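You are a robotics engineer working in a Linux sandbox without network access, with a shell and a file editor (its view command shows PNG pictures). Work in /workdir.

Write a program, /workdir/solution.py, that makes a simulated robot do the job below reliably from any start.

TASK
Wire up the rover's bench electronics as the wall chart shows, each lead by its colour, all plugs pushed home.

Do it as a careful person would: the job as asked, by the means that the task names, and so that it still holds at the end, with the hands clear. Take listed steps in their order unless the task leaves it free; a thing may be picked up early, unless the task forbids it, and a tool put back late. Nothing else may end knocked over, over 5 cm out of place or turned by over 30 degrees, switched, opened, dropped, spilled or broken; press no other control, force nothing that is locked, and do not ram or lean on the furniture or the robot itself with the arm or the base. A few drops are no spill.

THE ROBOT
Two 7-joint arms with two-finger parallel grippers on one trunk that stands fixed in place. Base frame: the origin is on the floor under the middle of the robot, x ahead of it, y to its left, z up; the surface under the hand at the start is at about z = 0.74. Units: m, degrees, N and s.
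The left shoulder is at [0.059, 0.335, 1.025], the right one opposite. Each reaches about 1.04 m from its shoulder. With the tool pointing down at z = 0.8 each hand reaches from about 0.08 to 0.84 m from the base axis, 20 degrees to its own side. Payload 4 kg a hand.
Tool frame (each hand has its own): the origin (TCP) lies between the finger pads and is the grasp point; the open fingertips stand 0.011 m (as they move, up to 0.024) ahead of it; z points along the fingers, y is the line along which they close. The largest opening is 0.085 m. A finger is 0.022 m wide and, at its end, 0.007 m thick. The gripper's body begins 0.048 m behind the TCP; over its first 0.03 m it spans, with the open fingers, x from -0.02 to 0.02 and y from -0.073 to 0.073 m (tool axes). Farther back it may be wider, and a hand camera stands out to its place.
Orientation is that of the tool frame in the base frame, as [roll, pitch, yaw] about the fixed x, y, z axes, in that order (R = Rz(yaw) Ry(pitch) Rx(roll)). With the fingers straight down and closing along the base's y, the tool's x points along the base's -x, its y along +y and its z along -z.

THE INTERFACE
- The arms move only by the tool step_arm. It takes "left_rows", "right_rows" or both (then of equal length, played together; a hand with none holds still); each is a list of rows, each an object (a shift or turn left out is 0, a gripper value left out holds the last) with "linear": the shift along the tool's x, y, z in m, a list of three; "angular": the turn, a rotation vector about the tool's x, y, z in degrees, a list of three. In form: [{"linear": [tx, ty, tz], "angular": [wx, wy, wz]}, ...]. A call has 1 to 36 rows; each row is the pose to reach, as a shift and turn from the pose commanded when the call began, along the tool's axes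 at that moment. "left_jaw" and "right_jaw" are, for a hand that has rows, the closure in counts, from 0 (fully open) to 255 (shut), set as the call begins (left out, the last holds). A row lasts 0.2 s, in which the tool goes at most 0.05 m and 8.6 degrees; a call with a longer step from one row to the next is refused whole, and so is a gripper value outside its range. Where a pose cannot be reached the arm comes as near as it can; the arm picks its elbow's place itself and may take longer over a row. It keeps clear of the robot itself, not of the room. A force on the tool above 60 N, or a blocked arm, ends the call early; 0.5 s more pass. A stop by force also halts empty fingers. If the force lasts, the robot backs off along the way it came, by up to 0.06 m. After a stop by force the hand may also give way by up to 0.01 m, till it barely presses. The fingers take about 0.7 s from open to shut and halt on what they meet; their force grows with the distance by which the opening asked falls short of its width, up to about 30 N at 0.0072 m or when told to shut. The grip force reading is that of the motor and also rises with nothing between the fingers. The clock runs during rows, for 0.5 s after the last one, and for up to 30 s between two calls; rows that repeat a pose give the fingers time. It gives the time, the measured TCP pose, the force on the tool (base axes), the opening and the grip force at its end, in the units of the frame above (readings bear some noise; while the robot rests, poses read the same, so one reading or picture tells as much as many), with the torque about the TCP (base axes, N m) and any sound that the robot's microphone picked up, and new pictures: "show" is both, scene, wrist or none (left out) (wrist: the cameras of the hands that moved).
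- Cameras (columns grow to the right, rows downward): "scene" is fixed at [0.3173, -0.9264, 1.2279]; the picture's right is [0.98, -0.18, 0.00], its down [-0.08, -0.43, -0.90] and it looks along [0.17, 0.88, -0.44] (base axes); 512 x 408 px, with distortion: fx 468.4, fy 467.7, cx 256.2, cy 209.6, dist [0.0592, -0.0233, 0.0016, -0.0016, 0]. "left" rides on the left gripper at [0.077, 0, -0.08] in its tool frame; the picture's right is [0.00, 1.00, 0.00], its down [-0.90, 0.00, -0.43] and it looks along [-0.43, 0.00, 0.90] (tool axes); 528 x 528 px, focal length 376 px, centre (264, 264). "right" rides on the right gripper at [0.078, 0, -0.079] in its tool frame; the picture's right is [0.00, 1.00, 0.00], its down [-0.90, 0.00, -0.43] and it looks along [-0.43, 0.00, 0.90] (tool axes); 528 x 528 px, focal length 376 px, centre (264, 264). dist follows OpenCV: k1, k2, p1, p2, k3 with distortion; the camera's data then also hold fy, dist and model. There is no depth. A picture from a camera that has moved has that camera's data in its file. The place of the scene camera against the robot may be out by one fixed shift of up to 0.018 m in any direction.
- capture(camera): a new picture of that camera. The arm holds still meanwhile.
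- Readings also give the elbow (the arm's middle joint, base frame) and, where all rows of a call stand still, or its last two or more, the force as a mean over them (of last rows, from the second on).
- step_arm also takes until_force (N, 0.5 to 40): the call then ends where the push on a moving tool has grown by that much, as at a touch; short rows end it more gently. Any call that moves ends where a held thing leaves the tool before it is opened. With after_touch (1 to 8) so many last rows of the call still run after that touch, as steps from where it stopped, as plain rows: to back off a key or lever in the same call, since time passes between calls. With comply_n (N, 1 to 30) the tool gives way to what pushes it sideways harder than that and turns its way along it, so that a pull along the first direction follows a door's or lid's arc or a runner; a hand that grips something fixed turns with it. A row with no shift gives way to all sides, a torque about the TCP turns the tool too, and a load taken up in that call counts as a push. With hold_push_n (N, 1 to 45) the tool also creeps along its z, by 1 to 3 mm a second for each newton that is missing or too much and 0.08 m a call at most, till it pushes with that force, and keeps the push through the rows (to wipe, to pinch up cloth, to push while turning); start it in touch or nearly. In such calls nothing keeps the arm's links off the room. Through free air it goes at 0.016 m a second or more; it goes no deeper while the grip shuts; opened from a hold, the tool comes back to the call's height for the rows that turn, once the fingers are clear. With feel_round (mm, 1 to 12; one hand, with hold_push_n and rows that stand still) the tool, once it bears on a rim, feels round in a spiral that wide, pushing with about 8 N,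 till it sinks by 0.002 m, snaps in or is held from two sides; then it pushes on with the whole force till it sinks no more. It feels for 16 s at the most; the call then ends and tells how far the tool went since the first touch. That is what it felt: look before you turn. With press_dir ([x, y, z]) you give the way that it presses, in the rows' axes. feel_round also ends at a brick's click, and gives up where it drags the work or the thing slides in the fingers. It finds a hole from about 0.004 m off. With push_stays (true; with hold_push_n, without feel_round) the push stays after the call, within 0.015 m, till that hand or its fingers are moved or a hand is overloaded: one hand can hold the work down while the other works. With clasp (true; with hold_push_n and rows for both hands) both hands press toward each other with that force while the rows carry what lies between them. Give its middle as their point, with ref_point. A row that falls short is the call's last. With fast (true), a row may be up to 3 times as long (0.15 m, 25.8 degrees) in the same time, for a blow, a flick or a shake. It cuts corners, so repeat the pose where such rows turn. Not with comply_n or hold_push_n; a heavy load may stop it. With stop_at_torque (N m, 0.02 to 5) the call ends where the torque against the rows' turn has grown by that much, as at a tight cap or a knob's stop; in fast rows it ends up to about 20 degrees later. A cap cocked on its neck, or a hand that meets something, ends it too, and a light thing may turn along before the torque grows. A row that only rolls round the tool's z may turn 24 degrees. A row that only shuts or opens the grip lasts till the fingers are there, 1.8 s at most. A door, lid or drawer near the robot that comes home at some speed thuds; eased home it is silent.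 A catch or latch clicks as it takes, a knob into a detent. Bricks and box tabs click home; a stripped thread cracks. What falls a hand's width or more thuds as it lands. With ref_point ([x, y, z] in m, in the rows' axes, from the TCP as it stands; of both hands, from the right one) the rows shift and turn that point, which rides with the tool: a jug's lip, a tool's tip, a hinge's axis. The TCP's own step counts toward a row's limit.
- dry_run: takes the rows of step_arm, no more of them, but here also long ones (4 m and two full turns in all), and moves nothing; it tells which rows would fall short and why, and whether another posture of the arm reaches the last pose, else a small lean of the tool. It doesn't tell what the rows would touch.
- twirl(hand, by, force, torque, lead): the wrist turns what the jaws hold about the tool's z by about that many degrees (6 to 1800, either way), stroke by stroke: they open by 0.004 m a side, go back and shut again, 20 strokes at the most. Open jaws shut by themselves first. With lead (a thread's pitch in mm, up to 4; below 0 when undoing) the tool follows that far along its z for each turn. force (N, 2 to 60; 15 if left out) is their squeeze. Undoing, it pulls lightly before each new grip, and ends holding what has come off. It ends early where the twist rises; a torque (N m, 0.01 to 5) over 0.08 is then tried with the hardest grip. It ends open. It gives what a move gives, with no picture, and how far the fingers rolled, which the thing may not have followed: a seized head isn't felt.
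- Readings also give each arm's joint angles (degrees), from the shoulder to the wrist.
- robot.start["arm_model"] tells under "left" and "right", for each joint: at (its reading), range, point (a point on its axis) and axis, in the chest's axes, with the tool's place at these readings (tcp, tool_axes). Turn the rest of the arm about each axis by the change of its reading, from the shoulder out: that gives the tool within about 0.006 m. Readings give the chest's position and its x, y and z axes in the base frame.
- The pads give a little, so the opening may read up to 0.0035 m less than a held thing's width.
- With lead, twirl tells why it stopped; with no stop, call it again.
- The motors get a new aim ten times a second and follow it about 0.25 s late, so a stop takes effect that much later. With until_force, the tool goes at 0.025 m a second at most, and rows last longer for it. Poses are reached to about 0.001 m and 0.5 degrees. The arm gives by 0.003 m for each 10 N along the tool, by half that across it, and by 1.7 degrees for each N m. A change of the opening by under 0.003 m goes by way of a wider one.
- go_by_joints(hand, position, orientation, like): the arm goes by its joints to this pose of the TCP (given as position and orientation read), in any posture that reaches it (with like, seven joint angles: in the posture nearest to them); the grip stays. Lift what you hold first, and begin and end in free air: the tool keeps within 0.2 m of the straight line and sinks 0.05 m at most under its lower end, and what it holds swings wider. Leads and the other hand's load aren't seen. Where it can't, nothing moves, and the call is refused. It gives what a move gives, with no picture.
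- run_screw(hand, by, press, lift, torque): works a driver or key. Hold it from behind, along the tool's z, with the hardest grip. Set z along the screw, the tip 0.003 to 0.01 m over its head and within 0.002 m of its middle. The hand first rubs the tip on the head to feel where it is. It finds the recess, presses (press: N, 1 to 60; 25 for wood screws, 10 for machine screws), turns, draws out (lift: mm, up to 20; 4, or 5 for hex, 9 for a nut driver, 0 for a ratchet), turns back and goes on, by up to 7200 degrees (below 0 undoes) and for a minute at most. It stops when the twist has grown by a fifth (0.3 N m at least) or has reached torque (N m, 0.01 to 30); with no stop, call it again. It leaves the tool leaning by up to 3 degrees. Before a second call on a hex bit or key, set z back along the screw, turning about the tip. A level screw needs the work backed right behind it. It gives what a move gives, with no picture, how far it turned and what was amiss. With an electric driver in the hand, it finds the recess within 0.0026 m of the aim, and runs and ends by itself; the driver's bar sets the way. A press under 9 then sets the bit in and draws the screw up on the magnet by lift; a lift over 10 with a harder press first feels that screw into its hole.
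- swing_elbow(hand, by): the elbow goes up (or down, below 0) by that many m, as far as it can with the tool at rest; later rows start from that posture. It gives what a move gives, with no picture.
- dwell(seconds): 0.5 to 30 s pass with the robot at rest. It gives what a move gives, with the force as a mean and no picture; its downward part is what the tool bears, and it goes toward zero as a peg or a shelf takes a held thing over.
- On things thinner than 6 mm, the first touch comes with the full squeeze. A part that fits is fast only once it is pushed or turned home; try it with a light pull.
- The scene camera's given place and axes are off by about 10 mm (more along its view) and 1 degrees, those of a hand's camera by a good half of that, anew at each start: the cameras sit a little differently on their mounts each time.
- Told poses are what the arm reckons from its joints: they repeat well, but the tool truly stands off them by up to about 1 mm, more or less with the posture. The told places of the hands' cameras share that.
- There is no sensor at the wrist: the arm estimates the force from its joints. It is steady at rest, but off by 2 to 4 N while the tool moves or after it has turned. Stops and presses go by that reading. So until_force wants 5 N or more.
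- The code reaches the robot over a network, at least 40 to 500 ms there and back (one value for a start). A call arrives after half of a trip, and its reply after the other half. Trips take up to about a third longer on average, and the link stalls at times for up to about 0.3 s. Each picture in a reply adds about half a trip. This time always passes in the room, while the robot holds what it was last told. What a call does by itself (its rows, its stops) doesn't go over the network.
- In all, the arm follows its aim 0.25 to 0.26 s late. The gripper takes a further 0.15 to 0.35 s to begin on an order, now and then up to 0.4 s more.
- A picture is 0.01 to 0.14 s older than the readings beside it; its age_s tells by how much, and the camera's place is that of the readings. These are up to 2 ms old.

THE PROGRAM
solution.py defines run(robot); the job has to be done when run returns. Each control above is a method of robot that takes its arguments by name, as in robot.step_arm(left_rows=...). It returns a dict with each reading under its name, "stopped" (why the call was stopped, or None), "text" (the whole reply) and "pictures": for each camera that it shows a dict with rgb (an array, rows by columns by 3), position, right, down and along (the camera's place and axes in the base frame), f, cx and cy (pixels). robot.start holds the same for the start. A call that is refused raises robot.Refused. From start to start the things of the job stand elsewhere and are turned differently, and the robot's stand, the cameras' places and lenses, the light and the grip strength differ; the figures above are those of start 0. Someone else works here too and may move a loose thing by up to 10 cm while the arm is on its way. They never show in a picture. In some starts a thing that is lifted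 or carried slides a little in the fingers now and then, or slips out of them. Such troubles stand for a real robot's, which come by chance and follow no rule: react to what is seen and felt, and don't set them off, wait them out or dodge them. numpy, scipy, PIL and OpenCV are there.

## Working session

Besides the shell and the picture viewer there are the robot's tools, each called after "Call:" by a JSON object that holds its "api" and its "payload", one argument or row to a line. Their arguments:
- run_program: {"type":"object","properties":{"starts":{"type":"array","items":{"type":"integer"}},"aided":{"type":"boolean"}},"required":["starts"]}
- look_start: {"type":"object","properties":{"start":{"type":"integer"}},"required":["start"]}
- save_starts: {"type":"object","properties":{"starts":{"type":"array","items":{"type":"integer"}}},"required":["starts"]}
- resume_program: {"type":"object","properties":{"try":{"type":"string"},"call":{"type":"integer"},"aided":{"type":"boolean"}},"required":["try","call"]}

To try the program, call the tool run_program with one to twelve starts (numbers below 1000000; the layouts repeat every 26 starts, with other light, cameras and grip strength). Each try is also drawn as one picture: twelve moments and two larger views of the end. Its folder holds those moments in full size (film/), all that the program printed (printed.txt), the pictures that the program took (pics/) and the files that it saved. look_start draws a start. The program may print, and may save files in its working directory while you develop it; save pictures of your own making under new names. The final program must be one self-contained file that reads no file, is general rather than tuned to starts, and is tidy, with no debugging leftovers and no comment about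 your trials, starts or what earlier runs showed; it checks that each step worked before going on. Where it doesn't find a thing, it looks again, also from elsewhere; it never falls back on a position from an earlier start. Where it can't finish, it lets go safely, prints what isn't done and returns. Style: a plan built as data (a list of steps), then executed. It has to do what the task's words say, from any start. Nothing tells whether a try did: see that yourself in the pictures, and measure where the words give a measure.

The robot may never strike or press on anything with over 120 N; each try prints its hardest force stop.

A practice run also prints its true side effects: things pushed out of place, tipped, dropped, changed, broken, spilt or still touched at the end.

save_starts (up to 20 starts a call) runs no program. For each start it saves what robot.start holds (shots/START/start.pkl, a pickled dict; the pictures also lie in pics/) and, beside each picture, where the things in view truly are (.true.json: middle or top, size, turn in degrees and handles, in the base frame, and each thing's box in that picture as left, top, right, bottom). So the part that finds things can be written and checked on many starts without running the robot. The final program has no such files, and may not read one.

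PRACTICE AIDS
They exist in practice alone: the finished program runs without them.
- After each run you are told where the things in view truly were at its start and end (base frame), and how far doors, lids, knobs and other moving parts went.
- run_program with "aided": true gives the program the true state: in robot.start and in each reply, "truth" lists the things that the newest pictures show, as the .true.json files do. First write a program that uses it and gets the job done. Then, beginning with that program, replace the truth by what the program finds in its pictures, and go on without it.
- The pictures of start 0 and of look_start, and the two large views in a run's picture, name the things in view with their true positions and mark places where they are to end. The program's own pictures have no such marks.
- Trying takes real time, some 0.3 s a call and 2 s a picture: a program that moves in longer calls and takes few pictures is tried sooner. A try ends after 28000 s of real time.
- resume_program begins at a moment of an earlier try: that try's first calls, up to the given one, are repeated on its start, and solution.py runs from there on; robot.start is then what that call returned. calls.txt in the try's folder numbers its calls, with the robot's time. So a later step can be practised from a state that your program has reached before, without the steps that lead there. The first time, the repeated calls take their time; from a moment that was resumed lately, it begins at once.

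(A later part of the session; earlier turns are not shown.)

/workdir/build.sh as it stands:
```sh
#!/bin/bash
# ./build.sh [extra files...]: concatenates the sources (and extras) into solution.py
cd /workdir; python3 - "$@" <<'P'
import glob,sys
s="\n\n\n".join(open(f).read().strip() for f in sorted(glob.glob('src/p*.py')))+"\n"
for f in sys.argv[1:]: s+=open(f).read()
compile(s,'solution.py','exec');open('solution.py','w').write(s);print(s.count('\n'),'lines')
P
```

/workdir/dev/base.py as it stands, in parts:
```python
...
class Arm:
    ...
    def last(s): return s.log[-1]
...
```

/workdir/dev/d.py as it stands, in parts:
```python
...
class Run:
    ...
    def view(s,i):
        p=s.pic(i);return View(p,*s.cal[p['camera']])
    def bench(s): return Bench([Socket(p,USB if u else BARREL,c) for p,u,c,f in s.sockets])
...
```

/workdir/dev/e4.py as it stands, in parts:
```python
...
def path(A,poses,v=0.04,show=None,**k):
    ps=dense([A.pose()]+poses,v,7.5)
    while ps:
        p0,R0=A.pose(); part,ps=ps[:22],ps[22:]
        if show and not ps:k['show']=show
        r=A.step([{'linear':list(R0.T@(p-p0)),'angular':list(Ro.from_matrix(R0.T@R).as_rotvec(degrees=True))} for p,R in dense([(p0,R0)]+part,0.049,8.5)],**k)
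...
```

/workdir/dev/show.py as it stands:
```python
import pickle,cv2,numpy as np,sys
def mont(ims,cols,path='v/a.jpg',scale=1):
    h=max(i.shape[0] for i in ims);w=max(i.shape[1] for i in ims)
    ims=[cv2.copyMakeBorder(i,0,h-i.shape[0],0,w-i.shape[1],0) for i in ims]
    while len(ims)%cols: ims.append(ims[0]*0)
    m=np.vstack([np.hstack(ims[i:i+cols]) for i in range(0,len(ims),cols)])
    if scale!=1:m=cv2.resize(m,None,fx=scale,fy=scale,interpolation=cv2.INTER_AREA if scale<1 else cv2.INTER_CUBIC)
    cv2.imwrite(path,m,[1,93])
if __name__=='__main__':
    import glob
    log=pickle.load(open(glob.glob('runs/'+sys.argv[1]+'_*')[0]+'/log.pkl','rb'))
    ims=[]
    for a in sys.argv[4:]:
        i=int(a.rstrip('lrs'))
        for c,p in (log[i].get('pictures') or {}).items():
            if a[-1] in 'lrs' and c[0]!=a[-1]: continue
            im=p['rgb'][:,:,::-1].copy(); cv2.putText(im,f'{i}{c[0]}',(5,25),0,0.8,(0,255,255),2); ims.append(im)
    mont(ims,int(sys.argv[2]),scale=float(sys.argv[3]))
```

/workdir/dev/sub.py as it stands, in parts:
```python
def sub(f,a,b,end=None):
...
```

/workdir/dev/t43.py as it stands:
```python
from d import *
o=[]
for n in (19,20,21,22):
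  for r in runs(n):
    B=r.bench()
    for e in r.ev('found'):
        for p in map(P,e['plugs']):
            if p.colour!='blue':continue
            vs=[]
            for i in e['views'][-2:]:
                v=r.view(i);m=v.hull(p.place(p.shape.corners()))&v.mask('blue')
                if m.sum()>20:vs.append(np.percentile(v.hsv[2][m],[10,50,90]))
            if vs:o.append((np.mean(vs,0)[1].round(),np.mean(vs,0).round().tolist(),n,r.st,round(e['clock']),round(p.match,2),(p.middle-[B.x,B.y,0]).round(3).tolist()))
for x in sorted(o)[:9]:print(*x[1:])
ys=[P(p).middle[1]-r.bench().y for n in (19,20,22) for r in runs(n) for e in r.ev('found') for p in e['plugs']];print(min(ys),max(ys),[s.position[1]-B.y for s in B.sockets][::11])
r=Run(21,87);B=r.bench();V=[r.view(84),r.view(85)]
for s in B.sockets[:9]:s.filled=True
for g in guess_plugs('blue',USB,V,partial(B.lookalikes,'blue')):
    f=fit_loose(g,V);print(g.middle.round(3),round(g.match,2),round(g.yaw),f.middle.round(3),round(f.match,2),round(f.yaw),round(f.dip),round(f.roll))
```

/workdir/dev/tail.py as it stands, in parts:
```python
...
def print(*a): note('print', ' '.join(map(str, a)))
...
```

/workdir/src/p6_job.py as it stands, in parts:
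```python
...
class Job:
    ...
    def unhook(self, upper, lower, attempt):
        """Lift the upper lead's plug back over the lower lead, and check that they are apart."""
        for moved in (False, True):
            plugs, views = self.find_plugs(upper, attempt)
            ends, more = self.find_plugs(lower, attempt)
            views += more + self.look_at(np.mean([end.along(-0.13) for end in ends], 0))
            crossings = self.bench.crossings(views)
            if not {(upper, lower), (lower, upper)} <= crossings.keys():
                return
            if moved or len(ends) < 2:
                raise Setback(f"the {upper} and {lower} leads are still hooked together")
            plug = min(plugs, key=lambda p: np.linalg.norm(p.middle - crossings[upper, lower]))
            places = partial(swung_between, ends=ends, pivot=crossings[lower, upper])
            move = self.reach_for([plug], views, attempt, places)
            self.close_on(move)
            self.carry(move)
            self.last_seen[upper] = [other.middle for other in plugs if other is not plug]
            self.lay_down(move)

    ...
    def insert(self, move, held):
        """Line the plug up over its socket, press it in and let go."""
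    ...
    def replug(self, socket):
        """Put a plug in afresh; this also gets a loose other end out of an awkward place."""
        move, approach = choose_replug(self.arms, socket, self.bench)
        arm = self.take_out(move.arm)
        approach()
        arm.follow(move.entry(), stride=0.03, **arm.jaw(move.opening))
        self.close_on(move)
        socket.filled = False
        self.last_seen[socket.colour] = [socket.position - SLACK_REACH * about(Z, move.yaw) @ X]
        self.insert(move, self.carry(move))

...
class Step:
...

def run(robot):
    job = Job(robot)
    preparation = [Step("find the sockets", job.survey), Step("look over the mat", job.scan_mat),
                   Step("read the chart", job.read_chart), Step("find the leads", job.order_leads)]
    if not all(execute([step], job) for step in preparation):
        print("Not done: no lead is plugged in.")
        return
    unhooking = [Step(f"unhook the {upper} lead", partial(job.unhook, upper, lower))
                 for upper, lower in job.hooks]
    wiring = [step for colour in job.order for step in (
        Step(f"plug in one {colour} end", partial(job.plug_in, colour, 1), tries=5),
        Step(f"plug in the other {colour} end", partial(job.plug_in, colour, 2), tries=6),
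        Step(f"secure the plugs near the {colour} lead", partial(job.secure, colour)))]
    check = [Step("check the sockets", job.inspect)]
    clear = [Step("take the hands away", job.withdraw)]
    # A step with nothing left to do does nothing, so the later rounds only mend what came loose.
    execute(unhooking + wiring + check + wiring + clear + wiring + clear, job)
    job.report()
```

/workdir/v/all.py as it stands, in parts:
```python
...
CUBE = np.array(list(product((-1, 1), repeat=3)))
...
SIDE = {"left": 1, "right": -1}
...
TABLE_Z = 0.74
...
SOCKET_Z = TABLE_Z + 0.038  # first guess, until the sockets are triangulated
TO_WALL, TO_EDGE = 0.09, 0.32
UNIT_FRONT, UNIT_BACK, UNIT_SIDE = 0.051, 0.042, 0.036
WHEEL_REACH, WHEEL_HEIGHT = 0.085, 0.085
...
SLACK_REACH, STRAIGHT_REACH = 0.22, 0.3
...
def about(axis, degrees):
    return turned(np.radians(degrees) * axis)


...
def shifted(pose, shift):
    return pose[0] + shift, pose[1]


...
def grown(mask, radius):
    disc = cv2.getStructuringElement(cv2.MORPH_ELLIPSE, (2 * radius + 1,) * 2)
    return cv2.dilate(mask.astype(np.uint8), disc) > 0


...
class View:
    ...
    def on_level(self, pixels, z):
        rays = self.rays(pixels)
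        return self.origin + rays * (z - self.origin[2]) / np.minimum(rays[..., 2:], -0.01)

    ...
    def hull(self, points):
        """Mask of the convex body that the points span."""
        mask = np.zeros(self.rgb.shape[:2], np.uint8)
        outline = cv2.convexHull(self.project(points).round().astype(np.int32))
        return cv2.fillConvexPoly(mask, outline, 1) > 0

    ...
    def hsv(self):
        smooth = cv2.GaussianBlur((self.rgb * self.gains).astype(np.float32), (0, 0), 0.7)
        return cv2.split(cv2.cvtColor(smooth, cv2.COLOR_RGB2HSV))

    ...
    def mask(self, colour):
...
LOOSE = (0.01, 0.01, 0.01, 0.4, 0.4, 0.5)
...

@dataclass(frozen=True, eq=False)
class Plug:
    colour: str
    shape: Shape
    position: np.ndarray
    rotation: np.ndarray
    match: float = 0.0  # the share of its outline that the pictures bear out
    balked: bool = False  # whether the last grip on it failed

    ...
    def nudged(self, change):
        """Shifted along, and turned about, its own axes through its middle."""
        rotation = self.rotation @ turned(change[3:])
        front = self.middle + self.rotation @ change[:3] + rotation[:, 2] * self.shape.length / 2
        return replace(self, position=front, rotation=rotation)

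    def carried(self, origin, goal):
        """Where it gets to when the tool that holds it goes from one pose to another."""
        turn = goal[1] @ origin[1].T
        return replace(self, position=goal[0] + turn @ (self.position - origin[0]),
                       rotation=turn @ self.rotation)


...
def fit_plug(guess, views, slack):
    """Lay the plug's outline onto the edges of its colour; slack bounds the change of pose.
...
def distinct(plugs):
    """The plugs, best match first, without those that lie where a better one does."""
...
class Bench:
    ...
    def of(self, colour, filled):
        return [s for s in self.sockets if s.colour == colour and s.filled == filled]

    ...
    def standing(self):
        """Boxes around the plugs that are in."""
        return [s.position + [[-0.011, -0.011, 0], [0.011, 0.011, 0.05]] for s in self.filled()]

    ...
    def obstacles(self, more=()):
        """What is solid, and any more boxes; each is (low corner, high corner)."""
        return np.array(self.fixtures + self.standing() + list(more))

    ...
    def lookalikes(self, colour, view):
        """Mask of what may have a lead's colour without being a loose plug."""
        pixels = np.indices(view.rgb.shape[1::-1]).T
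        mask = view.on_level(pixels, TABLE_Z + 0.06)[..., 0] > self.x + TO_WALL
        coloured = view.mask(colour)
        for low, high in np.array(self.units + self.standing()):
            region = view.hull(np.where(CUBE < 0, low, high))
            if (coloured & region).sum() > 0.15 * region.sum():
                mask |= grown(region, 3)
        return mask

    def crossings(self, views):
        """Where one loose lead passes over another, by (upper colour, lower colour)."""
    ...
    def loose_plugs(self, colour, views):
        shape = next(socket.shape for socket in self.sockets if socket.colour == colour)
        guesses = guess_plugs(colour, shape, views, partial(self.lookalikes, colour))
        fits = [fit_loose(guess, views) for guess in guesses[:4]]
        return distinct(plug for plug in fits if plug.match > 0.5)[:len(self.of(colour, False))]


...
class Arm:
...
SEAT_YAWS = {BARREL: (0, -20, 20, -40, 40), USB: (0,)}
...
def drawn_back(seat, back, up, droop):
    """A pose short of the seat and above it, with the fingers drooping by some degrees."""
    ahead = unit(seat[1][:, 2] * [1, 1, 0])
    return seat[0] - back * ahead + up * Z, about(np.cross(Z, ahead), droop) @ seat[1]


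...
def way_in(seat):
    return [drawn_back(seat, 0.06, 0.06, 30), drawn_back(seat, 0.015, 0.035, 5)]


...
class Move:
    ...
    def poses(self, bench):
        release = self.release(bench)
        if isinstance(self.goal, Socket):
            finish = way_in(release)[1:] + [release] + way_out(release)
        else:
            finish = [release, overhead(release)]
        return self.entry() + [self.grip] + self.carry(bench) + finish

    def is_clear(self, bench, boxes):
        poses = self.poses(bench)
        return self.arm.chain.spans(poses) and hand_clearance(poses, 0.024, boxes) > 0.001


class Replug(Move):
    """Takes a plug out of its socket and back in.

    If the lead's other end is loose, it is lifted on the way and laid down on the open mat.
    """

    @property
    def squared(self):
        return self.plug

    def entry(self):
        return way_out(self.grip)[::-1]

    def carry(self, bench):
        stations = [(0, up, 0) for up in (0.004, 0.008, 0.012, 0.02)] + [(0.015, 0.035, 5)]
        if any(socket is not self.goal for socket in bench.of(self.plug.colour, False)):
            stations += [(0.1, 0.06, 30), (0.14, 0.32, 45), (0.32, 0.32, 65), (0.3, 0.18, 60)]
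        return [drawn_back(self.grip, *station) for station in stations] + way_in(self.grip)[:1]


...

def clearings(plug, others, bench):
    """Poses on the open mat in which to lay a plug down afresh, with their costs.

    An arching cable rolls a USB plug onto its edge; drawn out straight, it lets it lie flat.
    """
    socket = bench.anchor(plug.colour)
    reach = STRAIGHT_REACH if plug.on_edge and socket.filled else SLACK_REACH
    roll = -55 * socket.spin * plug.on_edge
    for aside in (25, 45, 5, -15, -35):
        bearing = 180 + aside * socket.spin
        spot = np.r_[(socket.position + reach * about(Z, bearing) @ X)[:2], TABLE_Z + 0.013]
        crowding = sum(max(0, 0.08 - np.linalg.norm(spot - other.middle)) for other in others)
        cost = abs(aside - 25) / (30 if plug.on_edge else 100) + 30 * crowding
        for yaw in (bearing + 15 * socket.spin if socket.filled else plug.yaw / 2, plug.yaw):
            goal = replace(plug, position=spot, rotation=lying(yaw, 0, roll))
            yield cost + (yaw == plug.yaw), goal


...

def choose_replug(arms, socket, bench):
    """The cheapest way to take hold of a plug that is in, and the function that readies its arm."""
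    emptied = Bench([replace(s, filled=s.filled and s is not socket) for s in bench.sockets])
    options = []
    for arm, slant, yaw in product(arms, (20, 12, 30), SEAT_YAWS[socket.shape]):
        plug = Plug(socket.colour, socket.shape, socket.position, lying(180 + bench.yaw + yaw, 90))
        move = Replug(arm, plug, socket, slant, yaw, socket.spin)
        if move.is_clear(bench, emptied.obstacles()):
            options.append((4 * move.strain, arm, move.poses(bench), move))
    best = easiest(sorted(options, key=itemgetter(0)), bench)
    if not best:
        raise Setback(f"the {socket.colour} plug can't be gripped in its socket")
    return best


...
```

```bash
cd /workdir && python3 - <<'E'
import sys
sys.path.insert(0,'dev')
from sub import sub
sub(0,'TO_WALL, TO_EDGE = 0.09, 0.32\n','TO_WALL, TO_EDGE, HALF_LENGTH = 0.09, 0.32, 0.64\n')
sub(3,'''        mask = view.on_level(pixels, TABLE_Z + 0.06)[..., 0] > self.x + TO_WALL
        coloured = view.mask(colour)
        for low, high in np.array(self.units + self.standing()):
            region = view.hull(np.where(CUBE < 0, low, high))
            if (coloured & region).sum() > 0.15 * region.sum():
                mask |= grown(region, 3)
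        return mask
''','''        mask = view.on_level(pixels, TABLE_Z + 0.06)[..., 0] > self.x + TO_WALL
        mask |= abs(view.on_level(pixels, TABLE_Z)[..., 1] - self.y) > HALF_LENGTH
        coloured, lenses = view.mask(colour), view.mask("blue") & (view.hsv[2] < 75)
        for low, high in np.array(self.units + self.standing()):
            region = view.hull(np.where(CUBE < 0, low, high))
            painted = (coloured & region).sum() > 0.15 * region.sum()
            mask |= grown(region, 3) & (painted | lenses)
        return mask
''')
sub(3,'''        return distinct(plug for plug in fits''','''        fits += [fit_plug(fit.end_for_end(), views, LOOSE) for fit in fits]
        return distinct(plug for plug in fits''')
sub(2,'''    def carried(self''','''    def end_for_end(self):
        return self.nudged(np.r_[0, 0, 0, np.pi * X])

    def carried(self''')
sub(5,'''class Replug(Move):
    """Takes a plug out of its socket and back in.

    If the lead's other end is loose, it is lifted on the way and laid down on the open mat.
    """
''','''@dataclass(frozen=True, eq=False)
class Replug(Move):
    """Takes a plug out of its socket and back in.

    If the lead's other end is loose, it is lifted on the way and laid down on the open mat.
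    """
    aside: float = 0  # how far to the socket's left that end comes down
''')
sub(5,'''        if any(socket is not self.goal for socket in bench.of(self.plug.colour, False)):
            stations += [(0.1, 0.06, 30), (0.14, 0.32, 45), (0.32, 0.32, 65), (0.3, 0.18, 60)]
        return [drawn_back(self.grip, *station) for station in stations] + way_in(self.grip)[:1]
''','''        way = [drawn_back(self.grip, *station) for station in stations]
        if any(socket is not self.goal for socket in bench.of(self.plug.colour, False)):
            beside = shifted(self.grip, self.aside * Y)
            way += [drawn_back(self.grip, 0.1, 0.06, 30), drawn_back(self.grip, 0.14, 0.32, 45),
                    drawn_back(beside, 0.32, 0.32, 65), drawn_back(beside, 0.3, 0.18, 60)]
        return way + way_in(self.grip)[:1]

    @property
    def landing(self):
        """About where a loose other end comes to lie."""
        x, y, _ = self.goal.position - 0.24 * about(Z, self.yaw) @ X
        return np.array([x, y + self.aside, TABLE_Z])
''')
sub(5,'''def clearings(plug''','''def crowding(spot, taken):
    """What it counts against a spot on the mat that others near it are taken."""
    return 30 * sum(max(0, 0.08 - np.linalg.norm(spot - other)) for other in taken)


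def clearings(plug''')
sub(5,'''        crowding = sum(max(0, 0.08 - np.linalg.norm(spot - other.middle)) for other in others)
        cost = abs(aside - 25) / (30 if plug.on_edge else 100) + 30 * crowding
''','''        cost = abs(aside - 25) / (30 if plug.on_edge else 100)
        cost += crowding(spot, [other.middle for other in others])
''')
sub(5,'def choose_replug(arms, socket, bench):','def choose_replug(arms, socket, taken, bench):')
sub(5,'''    for arm, slant, yaw in product(arms, (20, 12, 30), SEAT_YAWS[socket.shape]):
''','''    for arm, slant, yaw, aside in product(arms, (20, 12, 30), SEAT_YAWS[socket.shape],
                                          (0, 0.09, -0.09)):
''')
sub(5,'''socket.spin)
        if move.is_clear(bench, emptied.obstacles()):
            options.append((4 * move.strain, arm, move.poses(bench), move))
''','''socket.spin, aside=aside)
        if move.is_clear(bench, emptied.obstacles()):
            cost = 4 * (move.strain + abs(aside)) + crowding(move.landing, taken)
            options.append((cost, arm, move.poses(bench), move))
''')
sub(6,'''        move, approach = choose_replug(self.arms, socket, self.bench)
''','''        taken = [spot for colour, spots in self.last_seen.items() if colour != socket.colour
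                 for spot in spots]
        move, approach = choose_replug(self.arms, socket, taken, self.bench)
''')
sub(6,'[socket.position - SLACK_REACH * about(Z, move.yaw) @ X]','[move.landing]')
sub(6,'''        for moved in (False, True):
''','''        if self.bench.of(upper, True) or self.bench.of(lower, True):
            return
        for moved in (False, True):
''')
s=open('src/p6_job.py').read()
a=s.index('    unhooking = [');b=s.index('    check = [Step')
s=s[:a]+'''    wiring = [step for colour in job.order for step in lead_steps(job, colour)]
'''+s[b:]
s=s.replace('''def run(robot):''','''def lead_steps(job, colour):
    unhooking = [Step(f"unhook the {upper} lead", partial(job.unhook, upper, lower))
                 for upper, lower in job.hooks if lower == colour]
    return unhooking + [
        Step(f"plug in one {colour} end", partial(job.plug_in, colour, 1), tries=5),
        Step(f"plug in the other {colour} end", partial(job.plug_in, colour, 2), tries=6),
        Step(f"secure the plugs near the {colour} lead", partial(job.secure, colour))]


def run(robot):''')
open('src/p6_job.py','w').write(s)
E
./build.sh dev/tail.py; awk 'length>100' src/*.py; ./py -W ignore dev/t43.py | tail -2; ./py dev/mock.py 16 27 90 | tail -4; cat > dev/t44.py <<'E'
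from d import *
from types import SimpleNamespace as N
r=Run(22,100);B=r.bench();st=r.log[0]['reply'];link=N(robot=N(start=st),readings=st);arms=[Arm(link,h) for h in SIDE]
for i in list(range(8))+[10]:B.sockets[i].filled=True
for i in (10,3):
  for taken in ([],[np.array([.571,-.365,.747]),np.array([.53,-.295,.748])]):
    m,_=choose_replug(arms,B.sockets[i],taken,B);print(m.arm.hand,m.slant,m.yaw,m.aside,m.landing)
E
./py -W ignore dev/t44.py
```

```text
1733 lines
-0.4565048361016324 0.5271909128515844 [np.float64(0.38969229433357877), np.float64(-0.38969229433357877)]
[ 0.518 -0.105  0.748] 0.98 120 [ 0.518 -0.103  0.747] 0.78 123 0 0
right 20 0 -0.09 [ 0.4948 -0.3856  0.74  ]
right 20 0 0.09 [ 0.4948 -0.2056  0.74  ]
left 20 0 0 [0.4946 0.1704 0.74  ]
left 20 0 0 [0.4946 0.1704 0.74  ]Traceback (most recent call last):
  File "/workdir/dev/mock.py", line 32, in <module>
    try:run(m)
        ~~~^^^
  File "/workdir/v/all.py", line 1683, in run
    execute(unhooking + wiring + check + wiring + clear + wiring + clear, job)
            ^^^^^^^^^
NameError: name 'unhooking' is not defined
```

```bash
cd /workdir && sed -i 's/execute(unhooking + wiring/execute(wiring/' src/p6_job.py && ./build.sh dev/tail.py && ./py dev/mock.py 16 27 90 | tail -3
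```

```text
1733 lines
plug in the other purple end: no loose purple plug in sight
ran 90 calls ok
31 s 91
```

Call:
{"api": "run_program", "payload": {
  "starts": [123,126,234,138,61,58,89,94,105,96]
}}

```text
start 123: the program ran to its end; ended at 637 s after 260 calls; force stops 0; side effects: none; picture: runs/023_start123/film.png
truly, at the start (base frame, m): purple patch lead middle [0.447, 0.301, 0.743]; purple plug middle [0.555, 0.338, 0.748], turned 88.0 degrees; purple plug middle [0.552, 0.258, 0.748], turned 88.0 degrees; orange patch lead middle [0.422, 0.074, 0.742]; orange plug middle [0.5, 0.158, 0.748], turned 116.0 degrees; orange plug middle [0.536, 0.086, 0.748], turned 116.0 degrees; red patch lead middle [0.474, -0.082, 0.744]; red plug middle [0.546, 0.008, 0.748], turned 121.0 degrees; red plug middle [0.586, -0.061, 0.748], turned 120.0 degrees; yellow patch lead middle [0.503, -0.142, 0.744]; yellow plug middle [0.616, -0.124, 0.748], turned 78.0 degrees; yellow plug middle [0.599, -0.202, 0.748], turned 78.0 degrees; blue patch lead middle [0.421, -0.203, 0.744]; blue plug middle [0.534, -0.161, 0.748], turned 94.0 degrees; blue plug middle [0.526, -0.238, 0.747], turned 93.0 degrees; green patch lead middle [0.463, -0.435, 0.743]
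truly, at the end (base frame, m): purple patch lead middle [0.753, 0.264, 0.897]; purple plug middle [0.733, 0.224, 0.792], turned -40.0 degrees; purple plug middle [0.733, 0.315, 0.796], turned -70.0 degrees; orange patch lead middle [0.743, 0.043, 0.881]; orange plug middle [0.734, -0.075, 0.791], turned -89.0 degrees; orange plug middle [0.733, 0.167, 0.792], turned -70.0 degrees; red patch lead middle [0.758, 0.027, 0.898]; red plug middle [0.734, -0.023, 0.791], turned -91.0 degrees; red plug middle [0.733, 0.07, 0.8], turned 179.0 degrees; yellow patch lead middle [0.772, -0.16, 0.884]; yellow plug middle [0.733, -0.207, 0.792], turned -111.0 degrees; yellow plug middle [0.733, -0.127, 0.792], turned 179.0 degrees; blue patch lead middle [0.75, -0.318, 0.899]; blue plug middle [0.734, -0.396, 0.799], turned -91.0 degrees; blue plug middle [0.734, -0.26, 0.79], turned -91.0 degrees; green patch lead middle [0.745, -0.391, 0.899]
All plugs are home.

start 126: the program ran to its end; ended at 696 s after 286 calls; force stops 0; side effects: none; picture: runs/023_start126/film.png
truly, at the start (base frame, m): purple patch lead middle [0.516, 0.271, 0.743]; purple plug middle [0.612, 0.332, 0.748], turned 103.0 degrees; purple plug middle [0.629, 0.254, 0.748], turned 103.0 degrees; orange patch lead middle [0.401, 0.15, 0.741]; orange plug middle [0.499, 0.209, 0.748], turned 101.0 degrees; orange plug middle [0.514, 0.13, 0.748], turned 101.0 degrees; red patch lead middle [0.491, 0.062, 0.743]; red plug middle [0.589, 0.122, 0.748], turned 101.0 degrees; red plug middle [0.604, 0.043, 0.748], turned 101.0 degrees; yellow patch lead middle [0.472, -0.099, 0.744]; yellow plug middle [0.548, -0.014, 0.748], turned 118.0 degrees; yellow plug middle [0.585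, -0.084, 0.748], turned 117.0 degrees; blue patch lead middle [0.477, -0.169, 0.744]; blue plug middle [0.593, -0.163, 0.748], turned 74.0 degrees; blue plug middle [0.569, -0.239, 0.747], turned 72.0 degrees; green patch lead middle [0.46, -0.382, 0.743]
truly, at the end (base frame, m): purple patch lead middle [0.754, 0.368, 0.895]; purple plug middle [0.734, 0.323, 0.791], turned 21.0 degrees; purple plug middle [0.734, 0.415, 0.795], turned -70.0 degrees; orange patch lead middle [0.735, 0.131, 0.829]; orange plug middle [0.733, 0.025, 0.792], turned -90.0 degrees; orange plug middle [0.733, 0.267, 0.792], turned -70.0 degrees; red patch lead middle [0.751, 0.125, 0.9]; red plug middle [0.733, 0.077, 0.792], turned 0.0 degrees; red plug middle [0.734, 0.17, 0.8], turned -69.0 degrees; yellow patch lead middle [0.749, -0.055, 0.895]; yellow plug middle [0.734, -0.108, 0.791], turned -90.0 degrees; yellow plug middle [0.733, -0.027, 0.792], turned -158.0 degrees; blue patch lead middle [0.73, -0.217, 0.9]; blue plug middle [0.734, -0.296, 0.799], turned -90.0 degrees; blue plug middle [0.734, -0.16, 0.79], turned -90.0 degrees; green patch lead middle [0.728, -0.297, 0.899]
All plugs are home.

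start 234: the program ran to its end; ended at 699 s after 299 calls; force stops 0; side effects: none; picture: runs/023_start234/film.png
truly, at the start (base frame, m): purple patch lead middle [0.32, 0.251, 0.742]; purple plug middle [0.414, 0.316, 0.748], turned 104.0 degrees; purple plug middle [0.434, 0.238, 0.748], turned 104.0 degrees; orange patch lead middle [0.341, 0.085, 0.743]; orange plug middle [0.423, 0.164, 0.748], turned 114.0 degrees; orange plug middle [0.455, 0.091, 0.748], turned 114.0 degrees; red patch lead middle [0.367, -0.079, 0.744]; red plug middle [0.441, 0.007, 0.748], turned 120.0 degrees; red plug middle [0.481, -0.062, 0.748], turned 118.0 degrees; yellow patch lead middle [0.414, -0.153, 0.743]; yellow plug middle [0.518, -0.107, 0.748], turned 94.0 degrees; yellow plug middle [0.523, -0.187, 0.748], turned 93.0 degrees; blue patch lead middle [0.38, -0.36, 0.744]; blue plug middle [0.452, -0.269, 0.747], turned 121.0 degrees; blue plug middle [0.493, -0.337, 0.747], turned 121.0 degrees; green patch lead middle [0.381, -0.435, 0.744]
truly, at the end (base frame, m): purple patch lead middle [0.671, 0.269, 0.886]; purple plug middle [0.633, 0.223, 0.791], turned 20.0 degrees; purple plug middle [0.634, 0.315, 0.795], turned -70.0 degrees; orange patch lead middle [0.644, 0.043, 0.881]; orange plug middle [0.634, -0.075, 0.791], turned -89.0 degrees; orange plug middle [0.634, 0.167, 0.791], turned -70.0 degrees; red patch lead middle [0.661, 0.019, 0.897]; red plug middle [0.634, -0.023, 0.791], turned 0.0 degrees; red plug middle [0.634, 0.07, 0.8], turned -90.0 degrees; yellow patch lead middle [0.643, -0.171, 0.897]; yellow plug middle [0.634, -0.208, 0.791], turned -90.0 degrees; yellow plug middle [0.634, -0.127, 0.791],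 turned -179.0 degrees; blue patch lead middle [0.636, -0.341, 0.898]; blue plug middle [0.634, -0.396, 0.799], turned -90.0 degrees; blue plug middle [0.634, -0.26, 0.79], turned -91.0 degrees; green patch lead middle [0.635, -0.377, 0.9]
All plugs are home.

start 138: the program ran to its end; ended at 702 s after 303 calls; force stops 0; side effects: none; picture: runs/023_start138/film.png
truly, at the start (base frame, m): purple patch lead middle [0.495, 0.35, 0.743]; purple plug middle [0.609, 0.359, 0.748], turned 74.0 degrees; purple plug middle [0.587, 0.282, 0.748], turned 74.0 degrees; orange patch lead middle [0.432, 0.053, 0.744]; orange plug middle [0.52, 0.112, 0.748], turned 97.0 degrees; orange plug middle [0.554, 0.037, 0.748], turned 98.0 degrees; red patch lead middle [0.491, 0.036, 0.743]; red plug middle [0.604, 0.032, 0.748], turned 65.0 degrees; red plug middle [0.575, -0.043, 0.748], turned 71.0 degrees; yellow patch lead middle [0.493, -0.208, 0.743]; yellow plug middle [0.57, -0.124, 0.748], turned 117.0 degrees; yellow plug middle [0.607, -0.195, 0.748], turned 117.0 degrees; blue patch lead middle [0.464, -0.354, 0.743]; blue plug middle [0.555, -0.283, 0.747], turned 108.0 degrees; blue plug middle [0.579, -0.359, 0.748], turned 108.0 degrees; green patch lead middle [0.48, -0.411, 0.744]
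truly, at the end (base frame, m): purple patch lead middle [0.749, 0.266, 0.898]; purple plug middle [0.734, 0.223, 0.791], turned -20.0 degrees; purple plug middle [0.733, 0.315, 0.796], turned -70.0 degrees; orange patch lead middle [0.74, 0.041, 0.881]; orange plug middle [0.733, -0.075, 0.792], turned -109.0 degrees; orange plug middle [0.733, 0.167, 0.792], turned -70.0 degrees; red patch lead middle [0.746, 0.022, 0.902]; red plug middle [0.734, -0.023, 0.791], turned -90.0 degrees; red plug middle [0.733, 0.07, 0.801], turned -159.0 degrees; yellow patch lead middle [0.74, -0.175, 0.898]; yellow plug middle [0.734, -0.208, 0.791], turned -41.0 degrees; yellow plug middle [0.734, -0.127, 0.791], turned -131.0 degrees; blue patch lead middle [0.731, -0.31, 0.898]; blue plug middle [0.734, -0.396, 0.799], turned -90.0 degrees; blue plug middle [0.733, -0.26, 0.79], turned -90.0 degrees; green patch lead middle [0.754, -0.37, 0.894]
All plugs are home.

start 61: the program ran to its end; ended at 713 s after 288 calls; force stops 0; side effects: none; picture: runs/023_start61/film.png
truly, at the start (base frame, m): purple patch lead middle [0.468, 0.464, 0.743]; purple plug middle [0.581, 0.447, 0.748], turned 61.0 degrees; purple plug middle [0.542, 0.377, 0.748], turned 61.0 degrees; orange patch lead middle [0.42, 0.318, 0.743]; orange plug middle [0.534, 0.313, 0.748], turned 67.0 degrees; orange plug middle [0.503, 0.239, 0.748], turned 67.0 degrees; red patch lead middle [0.431, 0.04, 0.743]; red plug middle [0.512, 0.12, 0.748], turned 114.0 degrees; red plug middle [0.545, 0.047, 0.748], turned 114.0 degrees; yellow patch lead middle [0.441, -0.097, 0.75]; yellow plug middle [0.517, -0.013, 0.748], turned 116.0 degrees; yellow plug middle [0.552,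 -0.085, 0.748], turned 116.0 degrees; blue patch lead middle [0.37, -0.151, 0.742]; blue plug middle [0.481, -0.117, 0.747], turned 87.0 degrees; blue plug middle [0.476, -0.197, 0.747], turned 87.0 degrees; green patch lead middle [0.412, -0.275, 0.743]
truly, at the end (base frame, m): purple patch lead middle [0.697, 0.368, 0.899]; purple plug middle [0.684, 0.323, 0.791], turned -110.0 degrees; purple plug middle [0.684, 0.415, 0.795], turned -160.0 degrees; orange patch lead middle [0.696, 0.149, 0.881]; orange plug middle [0.684, 0.025, 0.791], turned -1.0 degrees; orange plug middle [0.683, 0.267, 0.792], turned -70.0 degrees; red patch lead middle [0.714, 0.124, 0.895]; red plug middle [0.684, 0.077, 0.791], turned 1.0 degrees; red plug middle [0.683, 0.17, 0.801], turned -69.0 degrees; yellow patch lead middle [0.673, -0.074, 0.895]; yellow plug middle [0.683, -0.108, 0.792], turned -42.0 degrees; yellow plug middle [0.684, -0.026, 0.791], turned -89.0 degrees; blue patch lead middle [0.691, -0.242, 0.899]; blue plug middle [0.684, -0.296, 0.799], turned -89.0 degrees; blue plug middle [0.684, -0.16, 0.79], turned -89.0 degrees; green patch lead middle [0.682, -0.271, 0.897]
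All plugs are home.

start 58: the program ran to its end; ended at 661 s after 251 calls; force stops 0; side effects: none; picture: runs/023_start58/film.png
truly, at the start (base frame, m): purple patch lead middle [0.426, 0.291, 0.743]; purple plug middle [0.54, 0.28, 0.748], turned 64.0 degrees; purple plug middle [0.505, 0.208, 0.748], turned 64.0 degrees; orange patch lead middle [0.398, 0.025, 0.743]; orange plug middle [0.509, 0.048, 0.748], turned 81.0 degrees; orange plug middle [0.497, -0.031, 0.748], turned 81.0 degrees; red patch lead middle [0.406, -0.109, 0.743]; red plug middle [0.519, -0.094, 0.748], turned 77.0 degrees; red plug middle [0.501, -0.172, 0.748], turned 77.0 degrees; yellow patch lead middle [0.475, -0.207, 0.744]; yellow plug middle [0.581, -0.175, 0.748], turned 89.0 degrees; yellow plug middle [0.579, -0.255, 0.748], turned 89.0 degrees; blue patch lead middle [0.465, -0.367, 0.743]; blue plug middle [0.565, -0.309, 0.747], turned 100.0 degrees; blue plug middle [0.579, -0.387, 0.747], turned 100.0 degrees; green patch lead middle [0.42, -0.521, 0.743]
truly, at the end (base frame, m): purple patch lead middle [0.692, 0.224, 0.9]; purple plug middle [0.684, 0.173, 0.791], turned -50.0 degrees; purple plug middle [0.684, 0.265, 0.795], turned -159.0 degrees; orange patch lead middle [0.695, -0.008, 0.881]; orange plug middle [0.684, -0.125, 0.791], turned -89.0 degrees; orange plug middle [0.684, 0.117, 0.791], turned -91.0 degrees; red patch lead middle [0.706, -0.02, 0.899]; red plug middle [0.684, -0.073, 0.791], turned -90.0 degrees; red plug middle [0.684, 0.02, 0.8], turned -160.0 degrees; yellow patch lead middle [0.703, -0.203, 0.889]; yellow plug middle [0.684, -0.258, 0.791], turned -110.0 degrees; yellow plug middle [0.684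, -0.177, 0.791], turned 159.0 degrees; blue patch lead middle [0.684, -0.384, 0.901]; blue plug middle [0.684, -0.446, 0.799], turned -89.0 degrees; blue plug middle [0.684, -0.31, 0.789], turned -90.0 degrees; green patch lead middle [0.686, -0.44, 0.9]
All plugs are home.

start 89: the program ran to its end; ended at 678 s after 272 calls; force stops 0; side effects: none; picture: runs/023_start89/film.png
truly, at the start (base frame, m): purple patch lead middle [0.412, 0.479, 0.743]; purple plug middle [0.525, 0.469, 0.748], turned 65.0 degrees; purple plug middle [0.491, 0.397, 0.748], turned 65.0 degrees; orange patch lead middle [0.347, 0.3, 0.743]; orange plug middle [0.459, 0.279, 0.748], turned 59.0 degrees; orange plug middle [0.418, 0.211, 0.748], turned 59.0 degrees; red patch lead middle [0.418, 0.011, 0.744]; red plug middle [0.526, 0.033, 0.748], turned 87.0 degrees; red plug middle [0.521, -0.046, 0.748], turned 87.0 degrees; yellow patch lead middle [0.419, -0.054, 0.743]; yellow plug middle [0.522, -0.004, 0.748], turned 96.0 degrees; yellow plug middle [0.53, -0.084, 0.748], turned 96.0 degrees; blue patch lead middle [0.36, -0.135, 0.744]; blue plug middle [0.445, -0.056, 0.748], turned 111.0 degrees; blue plug middle [0.477, -0.13, 0.747], turned 113.0 degrees; green patch lead middle [0.393, -0.278, 0.743]
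truly, at the end (base frame, m): purple patch lead middle [0.646, 0.37, 0.899]; purple plug middle [0.633, 0.324, 0.792], turned -110.0 degrees; purple plug middle [0.634, 0.415, 0.795], turned -159.0 degrees; orange patch lead middle [0.646, 0.137, 0.844]; orange plug middle [0.634, 0.025, 0.791], turned -49.0 degrees; orange plug middle [0.633, 0.267, 0.792], turned 179.0 degrees; red patch lead middle [0.68, 0.122, 0.885]; red plug middle [0.633, 0.077, 0.792], turned -90.0 degrees; red plug middle [0.634, 0.17, 0.801], turned -138.0 degrees; yellow patch lead middle [0.637, -0.071, 0.897]; yellow plug middle [0.633, -0.108, 0.792], turned -90.0 degrees; yellow plug middle [0.634, -0.027, 0.791], turned -180.0 degrees; blue patch lead middle [0.65, -0.244, 0.896]; blue plug middle [0.634, -0.296, 0.799], turned -88.0 degrees; blue plug middle [0.634, -0.16, 0.79], turned -89.0 degrees; green patch lead middle [0.618, -0.293, 0.898]
All plugs are home.

start 94: the program ran to its end; ended at 604 s after 250 calls; force stops 0; side effects: none; picture: runs/023_start94/film.png
truly, at the start (base frame, m): purple patch lead middle [0.43, 0.468, 0.743]; purple plug middle [0.544, 0.478, 0.748], turned 74.0 degrees; purple plug middle [0.522, 0.401, 0.748], turned 74.0 degrees; orange patch lead middle [0.322, 0.197, 0.742]; orange plug middle [0.436, 0.199, 0.748], turned 71.0 degrees; orange plug middle [0.409, 0.124, 0.748], turned 71.0 degrees; red patch lead middle [0.404, 0.117, 0.745]; red plug middle [0.516, 0.168, 0.748], turned 79.0 degrees; red plug middle [0.501, 0.089, 0.748], turned 79.0 degrees; yellow patch lead middle [0.409, 0.027, 0.743]; yellow plug middle [0.523, 0.036, 0.748], turned 74.0 degrees; yellow plug middle [0.501, -0.041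, 0.748], turned 74.0 degrees; blue patch lead middle [0.405, -0.256, 0.743]; blue plug middle [0.496, -0.185, 0.747], turned 108.0 degrees; blue plug middle [0.52, -0.261, 0.747], turned 108.0 degrees; green patch lead middle [0.382, -0.417, 0.743]
truly, at the end (base frame, m): purple patch lead middle [0.654, 0.376, 0.897]; purple plug middle [0.634, 0.323, 0.791], turned -111.0 degrees; purple plug middle [0.633, 0.414, 0.796], turned -138.0 degrees; orange patch lead middle [0.64, 0.15, 0.882]; orange plug middle [0.633, 0.025, 0.792], turned -89.0 degrees; orange plug middle [0.634, 0.267, 0.791], turned -72.0 degrees; red patch lead middle [0.66, 0.145, 0.891]; red plug middle [0.633, 0.077, 0.791], turned -69.0 degrees; red plug middle [0.634, 0.17, 0.8], turned -180.0 degrees; yellow patch lead middle [0.636, -0.07, 0.898]; yellow plug middle [0.633, -0.108, 0.792], turned -91.0 degrees; yellow plug middle [0.633, -0.027, 0.792], turned 179.0 degrees; blue patch lead middle [0.637, -0.237, 0.901]; blue plug middle [0.634, -0.296, 0.799], turned -90.0 degrees; blue plug middle [0.634, -0.16, 0.79], turned -90.0 degrees; green patch lead middle [0.635, -0.292, 0.9]
All plugs are home.

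start 105: the program ran to its end; ended at 813 s after 290 calls; force stops 0; side effects: none; picture: runs/023_start105/film.png
truly, at the start (base frame, m): purple patch lead middle [0.339, 0.334, 0.739]; purple plug middle [0.44, 0.386, 0.748], turned 97.0 degrees; purple plug middle [0.449, 0.306, 0.748], turned 97.0 degrees; orange patch lead middle [0.438, 0.195, 0.743]; orange plug middle [0.546, 0.231, 0.748], turned 88.0 degrees; orange plug middle [0.543, 0.151, 0.748], turned 88.0 degrees; red patch lead middle [0.44, -0.043, 0.744]; red plug middle [0.549, -0.009, 0.748], turned 86.0 degrees; red plug middle [0.545, -0.089, 0.748], turned 87.0 degrees; yellow patch lead middle [0.46, -0.086, 0.743]; yellow plug middle [0.569, -0.051, 0.748], turned 87.0 degrees; yellow plug middle [0.565, -0.131, 0.748], turned 88.0 degrees; blue patch lead middle [0.365, -0.167, 0.742]; blue plug middle [0.469, -0.118, 0.748], turned 95.0 degrees; blue plug middle [0.477, -0.197, 0.747], turned 95.0 degrees; green patch lead middle [0.352, -0.356, 0.741]
truly, at the end (base frame, m): purple patch lead middle [0.719, 0.311, 0.89]; purple plug middle [0.683, 0.273, 0.791], turned -71.0 degrees; purple plug middle [0.684, 0.365, 0.795], turned -49.0 degrees; orange patch lead middle [0.693, 0.094, 0.882]; orange plug middle [0.684, -0.025, 0.791], turned -89.0 degrees; orange plug middle [0.683, 0.217, 0.792], turned -69.0 degrees; red patch lead middle [0.722, 0.08, 0.888]; red plug middle [0.683, 0.027, 0.792], turned -92.0 degrees; red plug middle [0.683, 0.12, 0.801], turned -180.0 degrees; yellow patch lead middle [0.691, -0.12, 0.897]
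All plugs are home.

start 96: the program ran to its end; ended at 615 s after 264 calls; force stops 0; side effects: none; picture: runs/023_start96/film.png
truly, at the start (base frame, m): purple patch lead middle [0.344, 0.173, 0.74]; purple plug middle [0.453, 0.207, 0.748], turned 87.0 degrees; purple plug middle [0.449, 0.127, 0.748], turned 87.0 degrees; orange patch lead middle [0.346, -0.034, 0.739]; orange plug middle [0.43, 0.043, 0.748], turned 112.0 degrees; orange plug middle [0.46, -0.031, 0.748], turned 112.0 degrees; red patch lead middle [0.446, -0.055, 0.744]; red plug middle [0.533, -0.022, 0.748], turned 106.0 degrees; red plug middle [0.555, -0.099, 0.748], turned 106.0 degrees; yellow patch lead middle [0.452, -0.193, 0.743]; yellow plug middle [0.563, -0.166, 0.748], turned 83.0 degrees; yellow plug middle [0.554, -0.245, 0.748], turned 83.0 degrees; blue patch lead middle [0.385, -0.367, 0.743]; blue plug middle [0.459, -0.278, 0.747], turned 120.0 degrees; blue plug middle [0.499, -0.347, 0.747], turned 120.0 degrees; green patch lead middle [0.345, -0.518, 0.74]
truly, at the end (base frame, m): purple patch lead middle [0.715, 0.211, 0.892]; purple plug middle [0.684, 0.173, 0.791], turned -69.0 degrees; purple plug middle [0.684, 0.265, 0.795], turned -50.0 degrees; orange patch lead middle [0.693, -0.003, 0.883]; orange plug middle [0.683, -0.124, 0.792], turned -21.0 degrees; orange plug middle [0.683, 0.117, 0.792], turned -90.0 degrees; red patch lead middle [0.701, -0.064, 0.882]; red plug middle [0.684, -0.073, 0.791], turned -91.0 degrees; red plug middle [0.684, 0.02, 0.8], turned -90.0 degrees; yellow patch lead middle [0.693, -0.221, 0.896]; yellow plug middle [0.684, -0.258, 0.791], turned -110.0 degrees; yellow plug middle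 [0.684, -0.177, 0.791], turned 160.0 degrees; blue patch lead middle [0.686, -0.364, 0.9]; blue plug middle [0.684, -0.446, 0.799], turned -91.0 degrees; blue plug middle [0.684, -0.31, 0.79], turned -90.0 degrees; green patch lead middle [0.685, -0.419, 0.897]
All plugs are home.
```

```bash
cd /workdir && cp -r src v/src23; ./py -W ignore dev/t32.py 23; cat dev/ends.py; ./py dev/ends.py 23
```

```text
== 58 661 | y OK OK  | p OK OK  | r OK OK  | o OK OK  | b OK lay OK  | g OK OK  | - All plugs are home.@661 
== 61 713 | y OK OK  | p OK OK  | r OK OK  | o OK OK  | b OK lay OK  | g OK lay lay OK  | - All plugs are home.@713 
== 89 678 | p OK OK  | r OK OK  | o OK OK  | b OK lay OK  | y OK OK  | g OK lay OK  | - All plugs are home.@678 
== 94 604 | p OK OK  | o OK OK  | r OK OK  | y OK OK  | b OK lay OK  | g OK OK  | - All plugs are home.@604 
== 96 615 | y OK OK  | p OK OK  | o OK OK  | r OK OK  | b OK lay OK  | g OK lay OK  | - All plugs are home.@615 
== 105 812 | p OK OK  | r OK OK  | o OK OK  | b OK lay OK  | y OK OK  | g OK lay lay OK  | - All plugs are home.@812 
== 123 637 | p OK OK  | o OK OK  | b OK OK  | r lay  | y OK OK  | r OK OK  | g OK OK  | - All plugs are home.@637 
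== 126 696 | b lay  | y OK OK  | p OK OK  | r OK OK  | o OK OK  | b OK lay OK  | g OK lay OK  | - All plugs are home.@696 
== 138 702 | y OK OK  | p OK OK  | o OK OK  | r OK OK  | b lay  | g OK lay OK  | b OK lay lay OK  | - All plugs are home.@702 
== 234 699 | p OK OK  | r OK OK  | y OK OK  | o OK OK  | g lay  | b OK lay OK  | g OK lay OK  | - All plugs are home.@699 from u import *
ims=[]
for d in sorted(glob.glob('runs/%03d_*'%int(sys.argv[1])),key=lambda d:int(d.split('start')[1])):
    im=cv2.imread(sorted(glob.glob(d+'/film/*'))[-1])[80:360,190:570].copy();cv2.putText(im,d.split('start')[1],(5,270),0,.8,(0,255,255),2);ims.append(im)
mont(ims,4)
```

View /workdir/v/a.jpg

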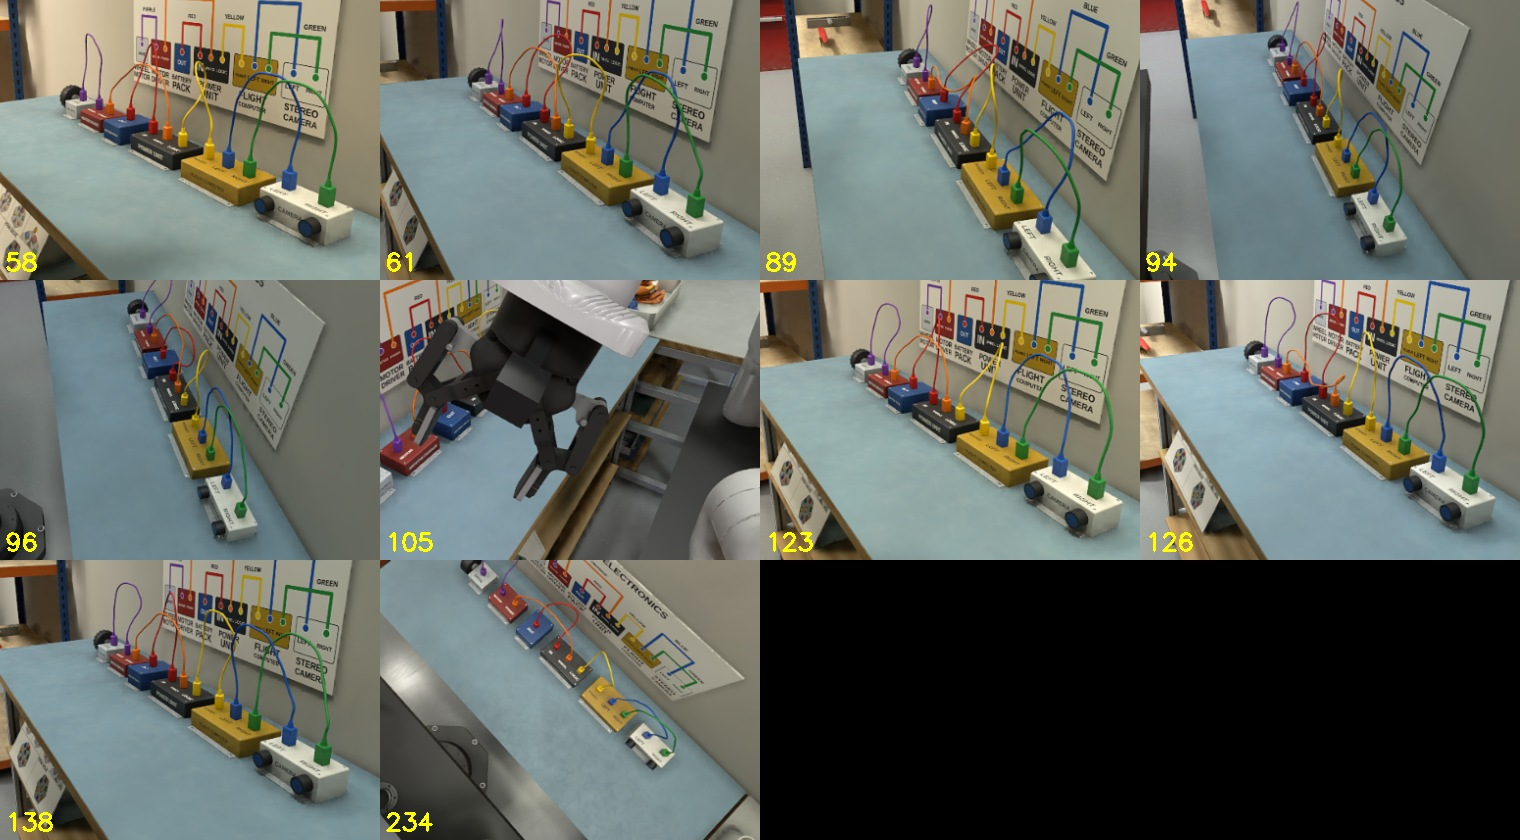

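```bash
cd /workdir && cat > dev/last.py <<'E'
from u import *
# last.py run start... : the hand camera's pictures of the closing look along the row
ims=[]
for st in sys.argv[2:]:
    for f in sorted(glob.glob('runs/%03d_start%s/pics/*.png'%(int(sys.argv[1]),st)))[-6::2]:
        im=cv2.imread(f)[:380].copy();cv2.putText(im,st,(5,370),0,.8,(0,255,255),2);ims.append(im)
mont(ims,3,scale=.75)
E
./py dev/last.py 23 105; cat dev/stress.py
```

```text
# practice of recovery: drops of the first plug, forced recasts and popped plugs
_follow, DONE = Arm.follow, set()
def _rng(): return STATE.setdefault('rng', np.random.default_rng(int(STATE['job'].link.robot.start['pictures']['scene']['f'] * 10)))
def _mode(colour):
    if 'modes' not in STATE: STATE['modes'] = dict(zip(COLOURS, _rng().permutation(MODES)))
    return STATE['modes'][colour]
MODES = ['drop', 'drop', 'drop', 'cast', 'cast', 'pop']
def _dropping(arm, poses, **options):
    job = STATE['job']; m = job.carrying
    if m and options.get('stride') == 0.025 and _mode(m.plug.colour) == 'drop' and m.plug.colour not in DONE and isinstance(m.goal, Socket):
        DONE.add(m.plug.colour)
        way = subdivided([arm.pose] + poses, 0.025, 7.6); n = len(way)
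        seat = m.release(job.bench); way += subdivided([way[-1], way_in(seat)[1], shifted(seat, 0.016 * Z)], 0.015, 7.6)
        k = int(_rng().integers(n // 2, len(way) + 1))
        _follow(arm, way[:k], stride=0.04); arm.set_opening(0.021)
        arm.feel([shifted(arm.pose, -0.02 * arm.pose[1][:, 2])]); arm.set_opening(0)
        raise Setback('DROPPED at %d of %d+%d' % (k, n, len(way) - n))
    return _follow(arm, poses, **options)
Arm.follow = _dropping
_plug_in, _press = Job.plug_in, Job.press_home
def _casting(job, colour, count, attempt):
    if count == 2 and _mode(colour) == 'cast' and colour not in DONE and len(job.bench.of(colour, True)) == 1:
        DONE.add(colour); job.replug(*job.bench.of(colour, True))
    _plug_in(job, colour, count, attempt)
def _popping(job, arm, seat, socket):
    ok = _press(job, arm, seat, socket)
    if ok and _mode(socket.colour) == 'pop' and socket.colour not in DONE and job.bench.of(socket.colour, True):
        DONE.add(socket.colour); n = job.link.latched
        for _ in range(8):
            arm.feel([shifted(arm.pose, 0.002 * Z)])
            if job.link.latched < n: break
        if _rng().random() < 0.4: arm.feel([shifted(arm.pose, 0.015 * Z)])
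    return ok
Job.plug_in, Job.press_home = _casting, _popping
_execute = execute
def execute(plan, job): return _execute(plan[:38], job)
```

View /workdir/v/a.jpg

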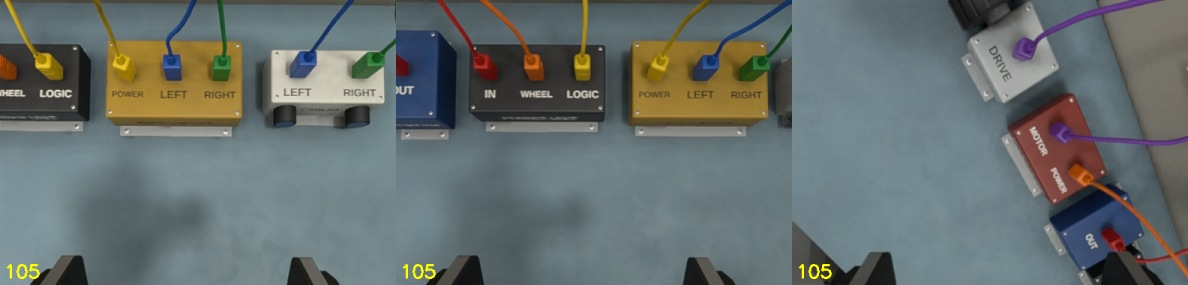

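```bash
cd /workdir && sed -i "s/^MODES = .*/MODES = ['drop', 'none', 'none', 'cast', 'cast', 'pop']/; /^_execute/d; /^def execute/d" dev/stress.py && ./build.sh dev/tail.py dev/stress.py
```

```text
1767 lines
```

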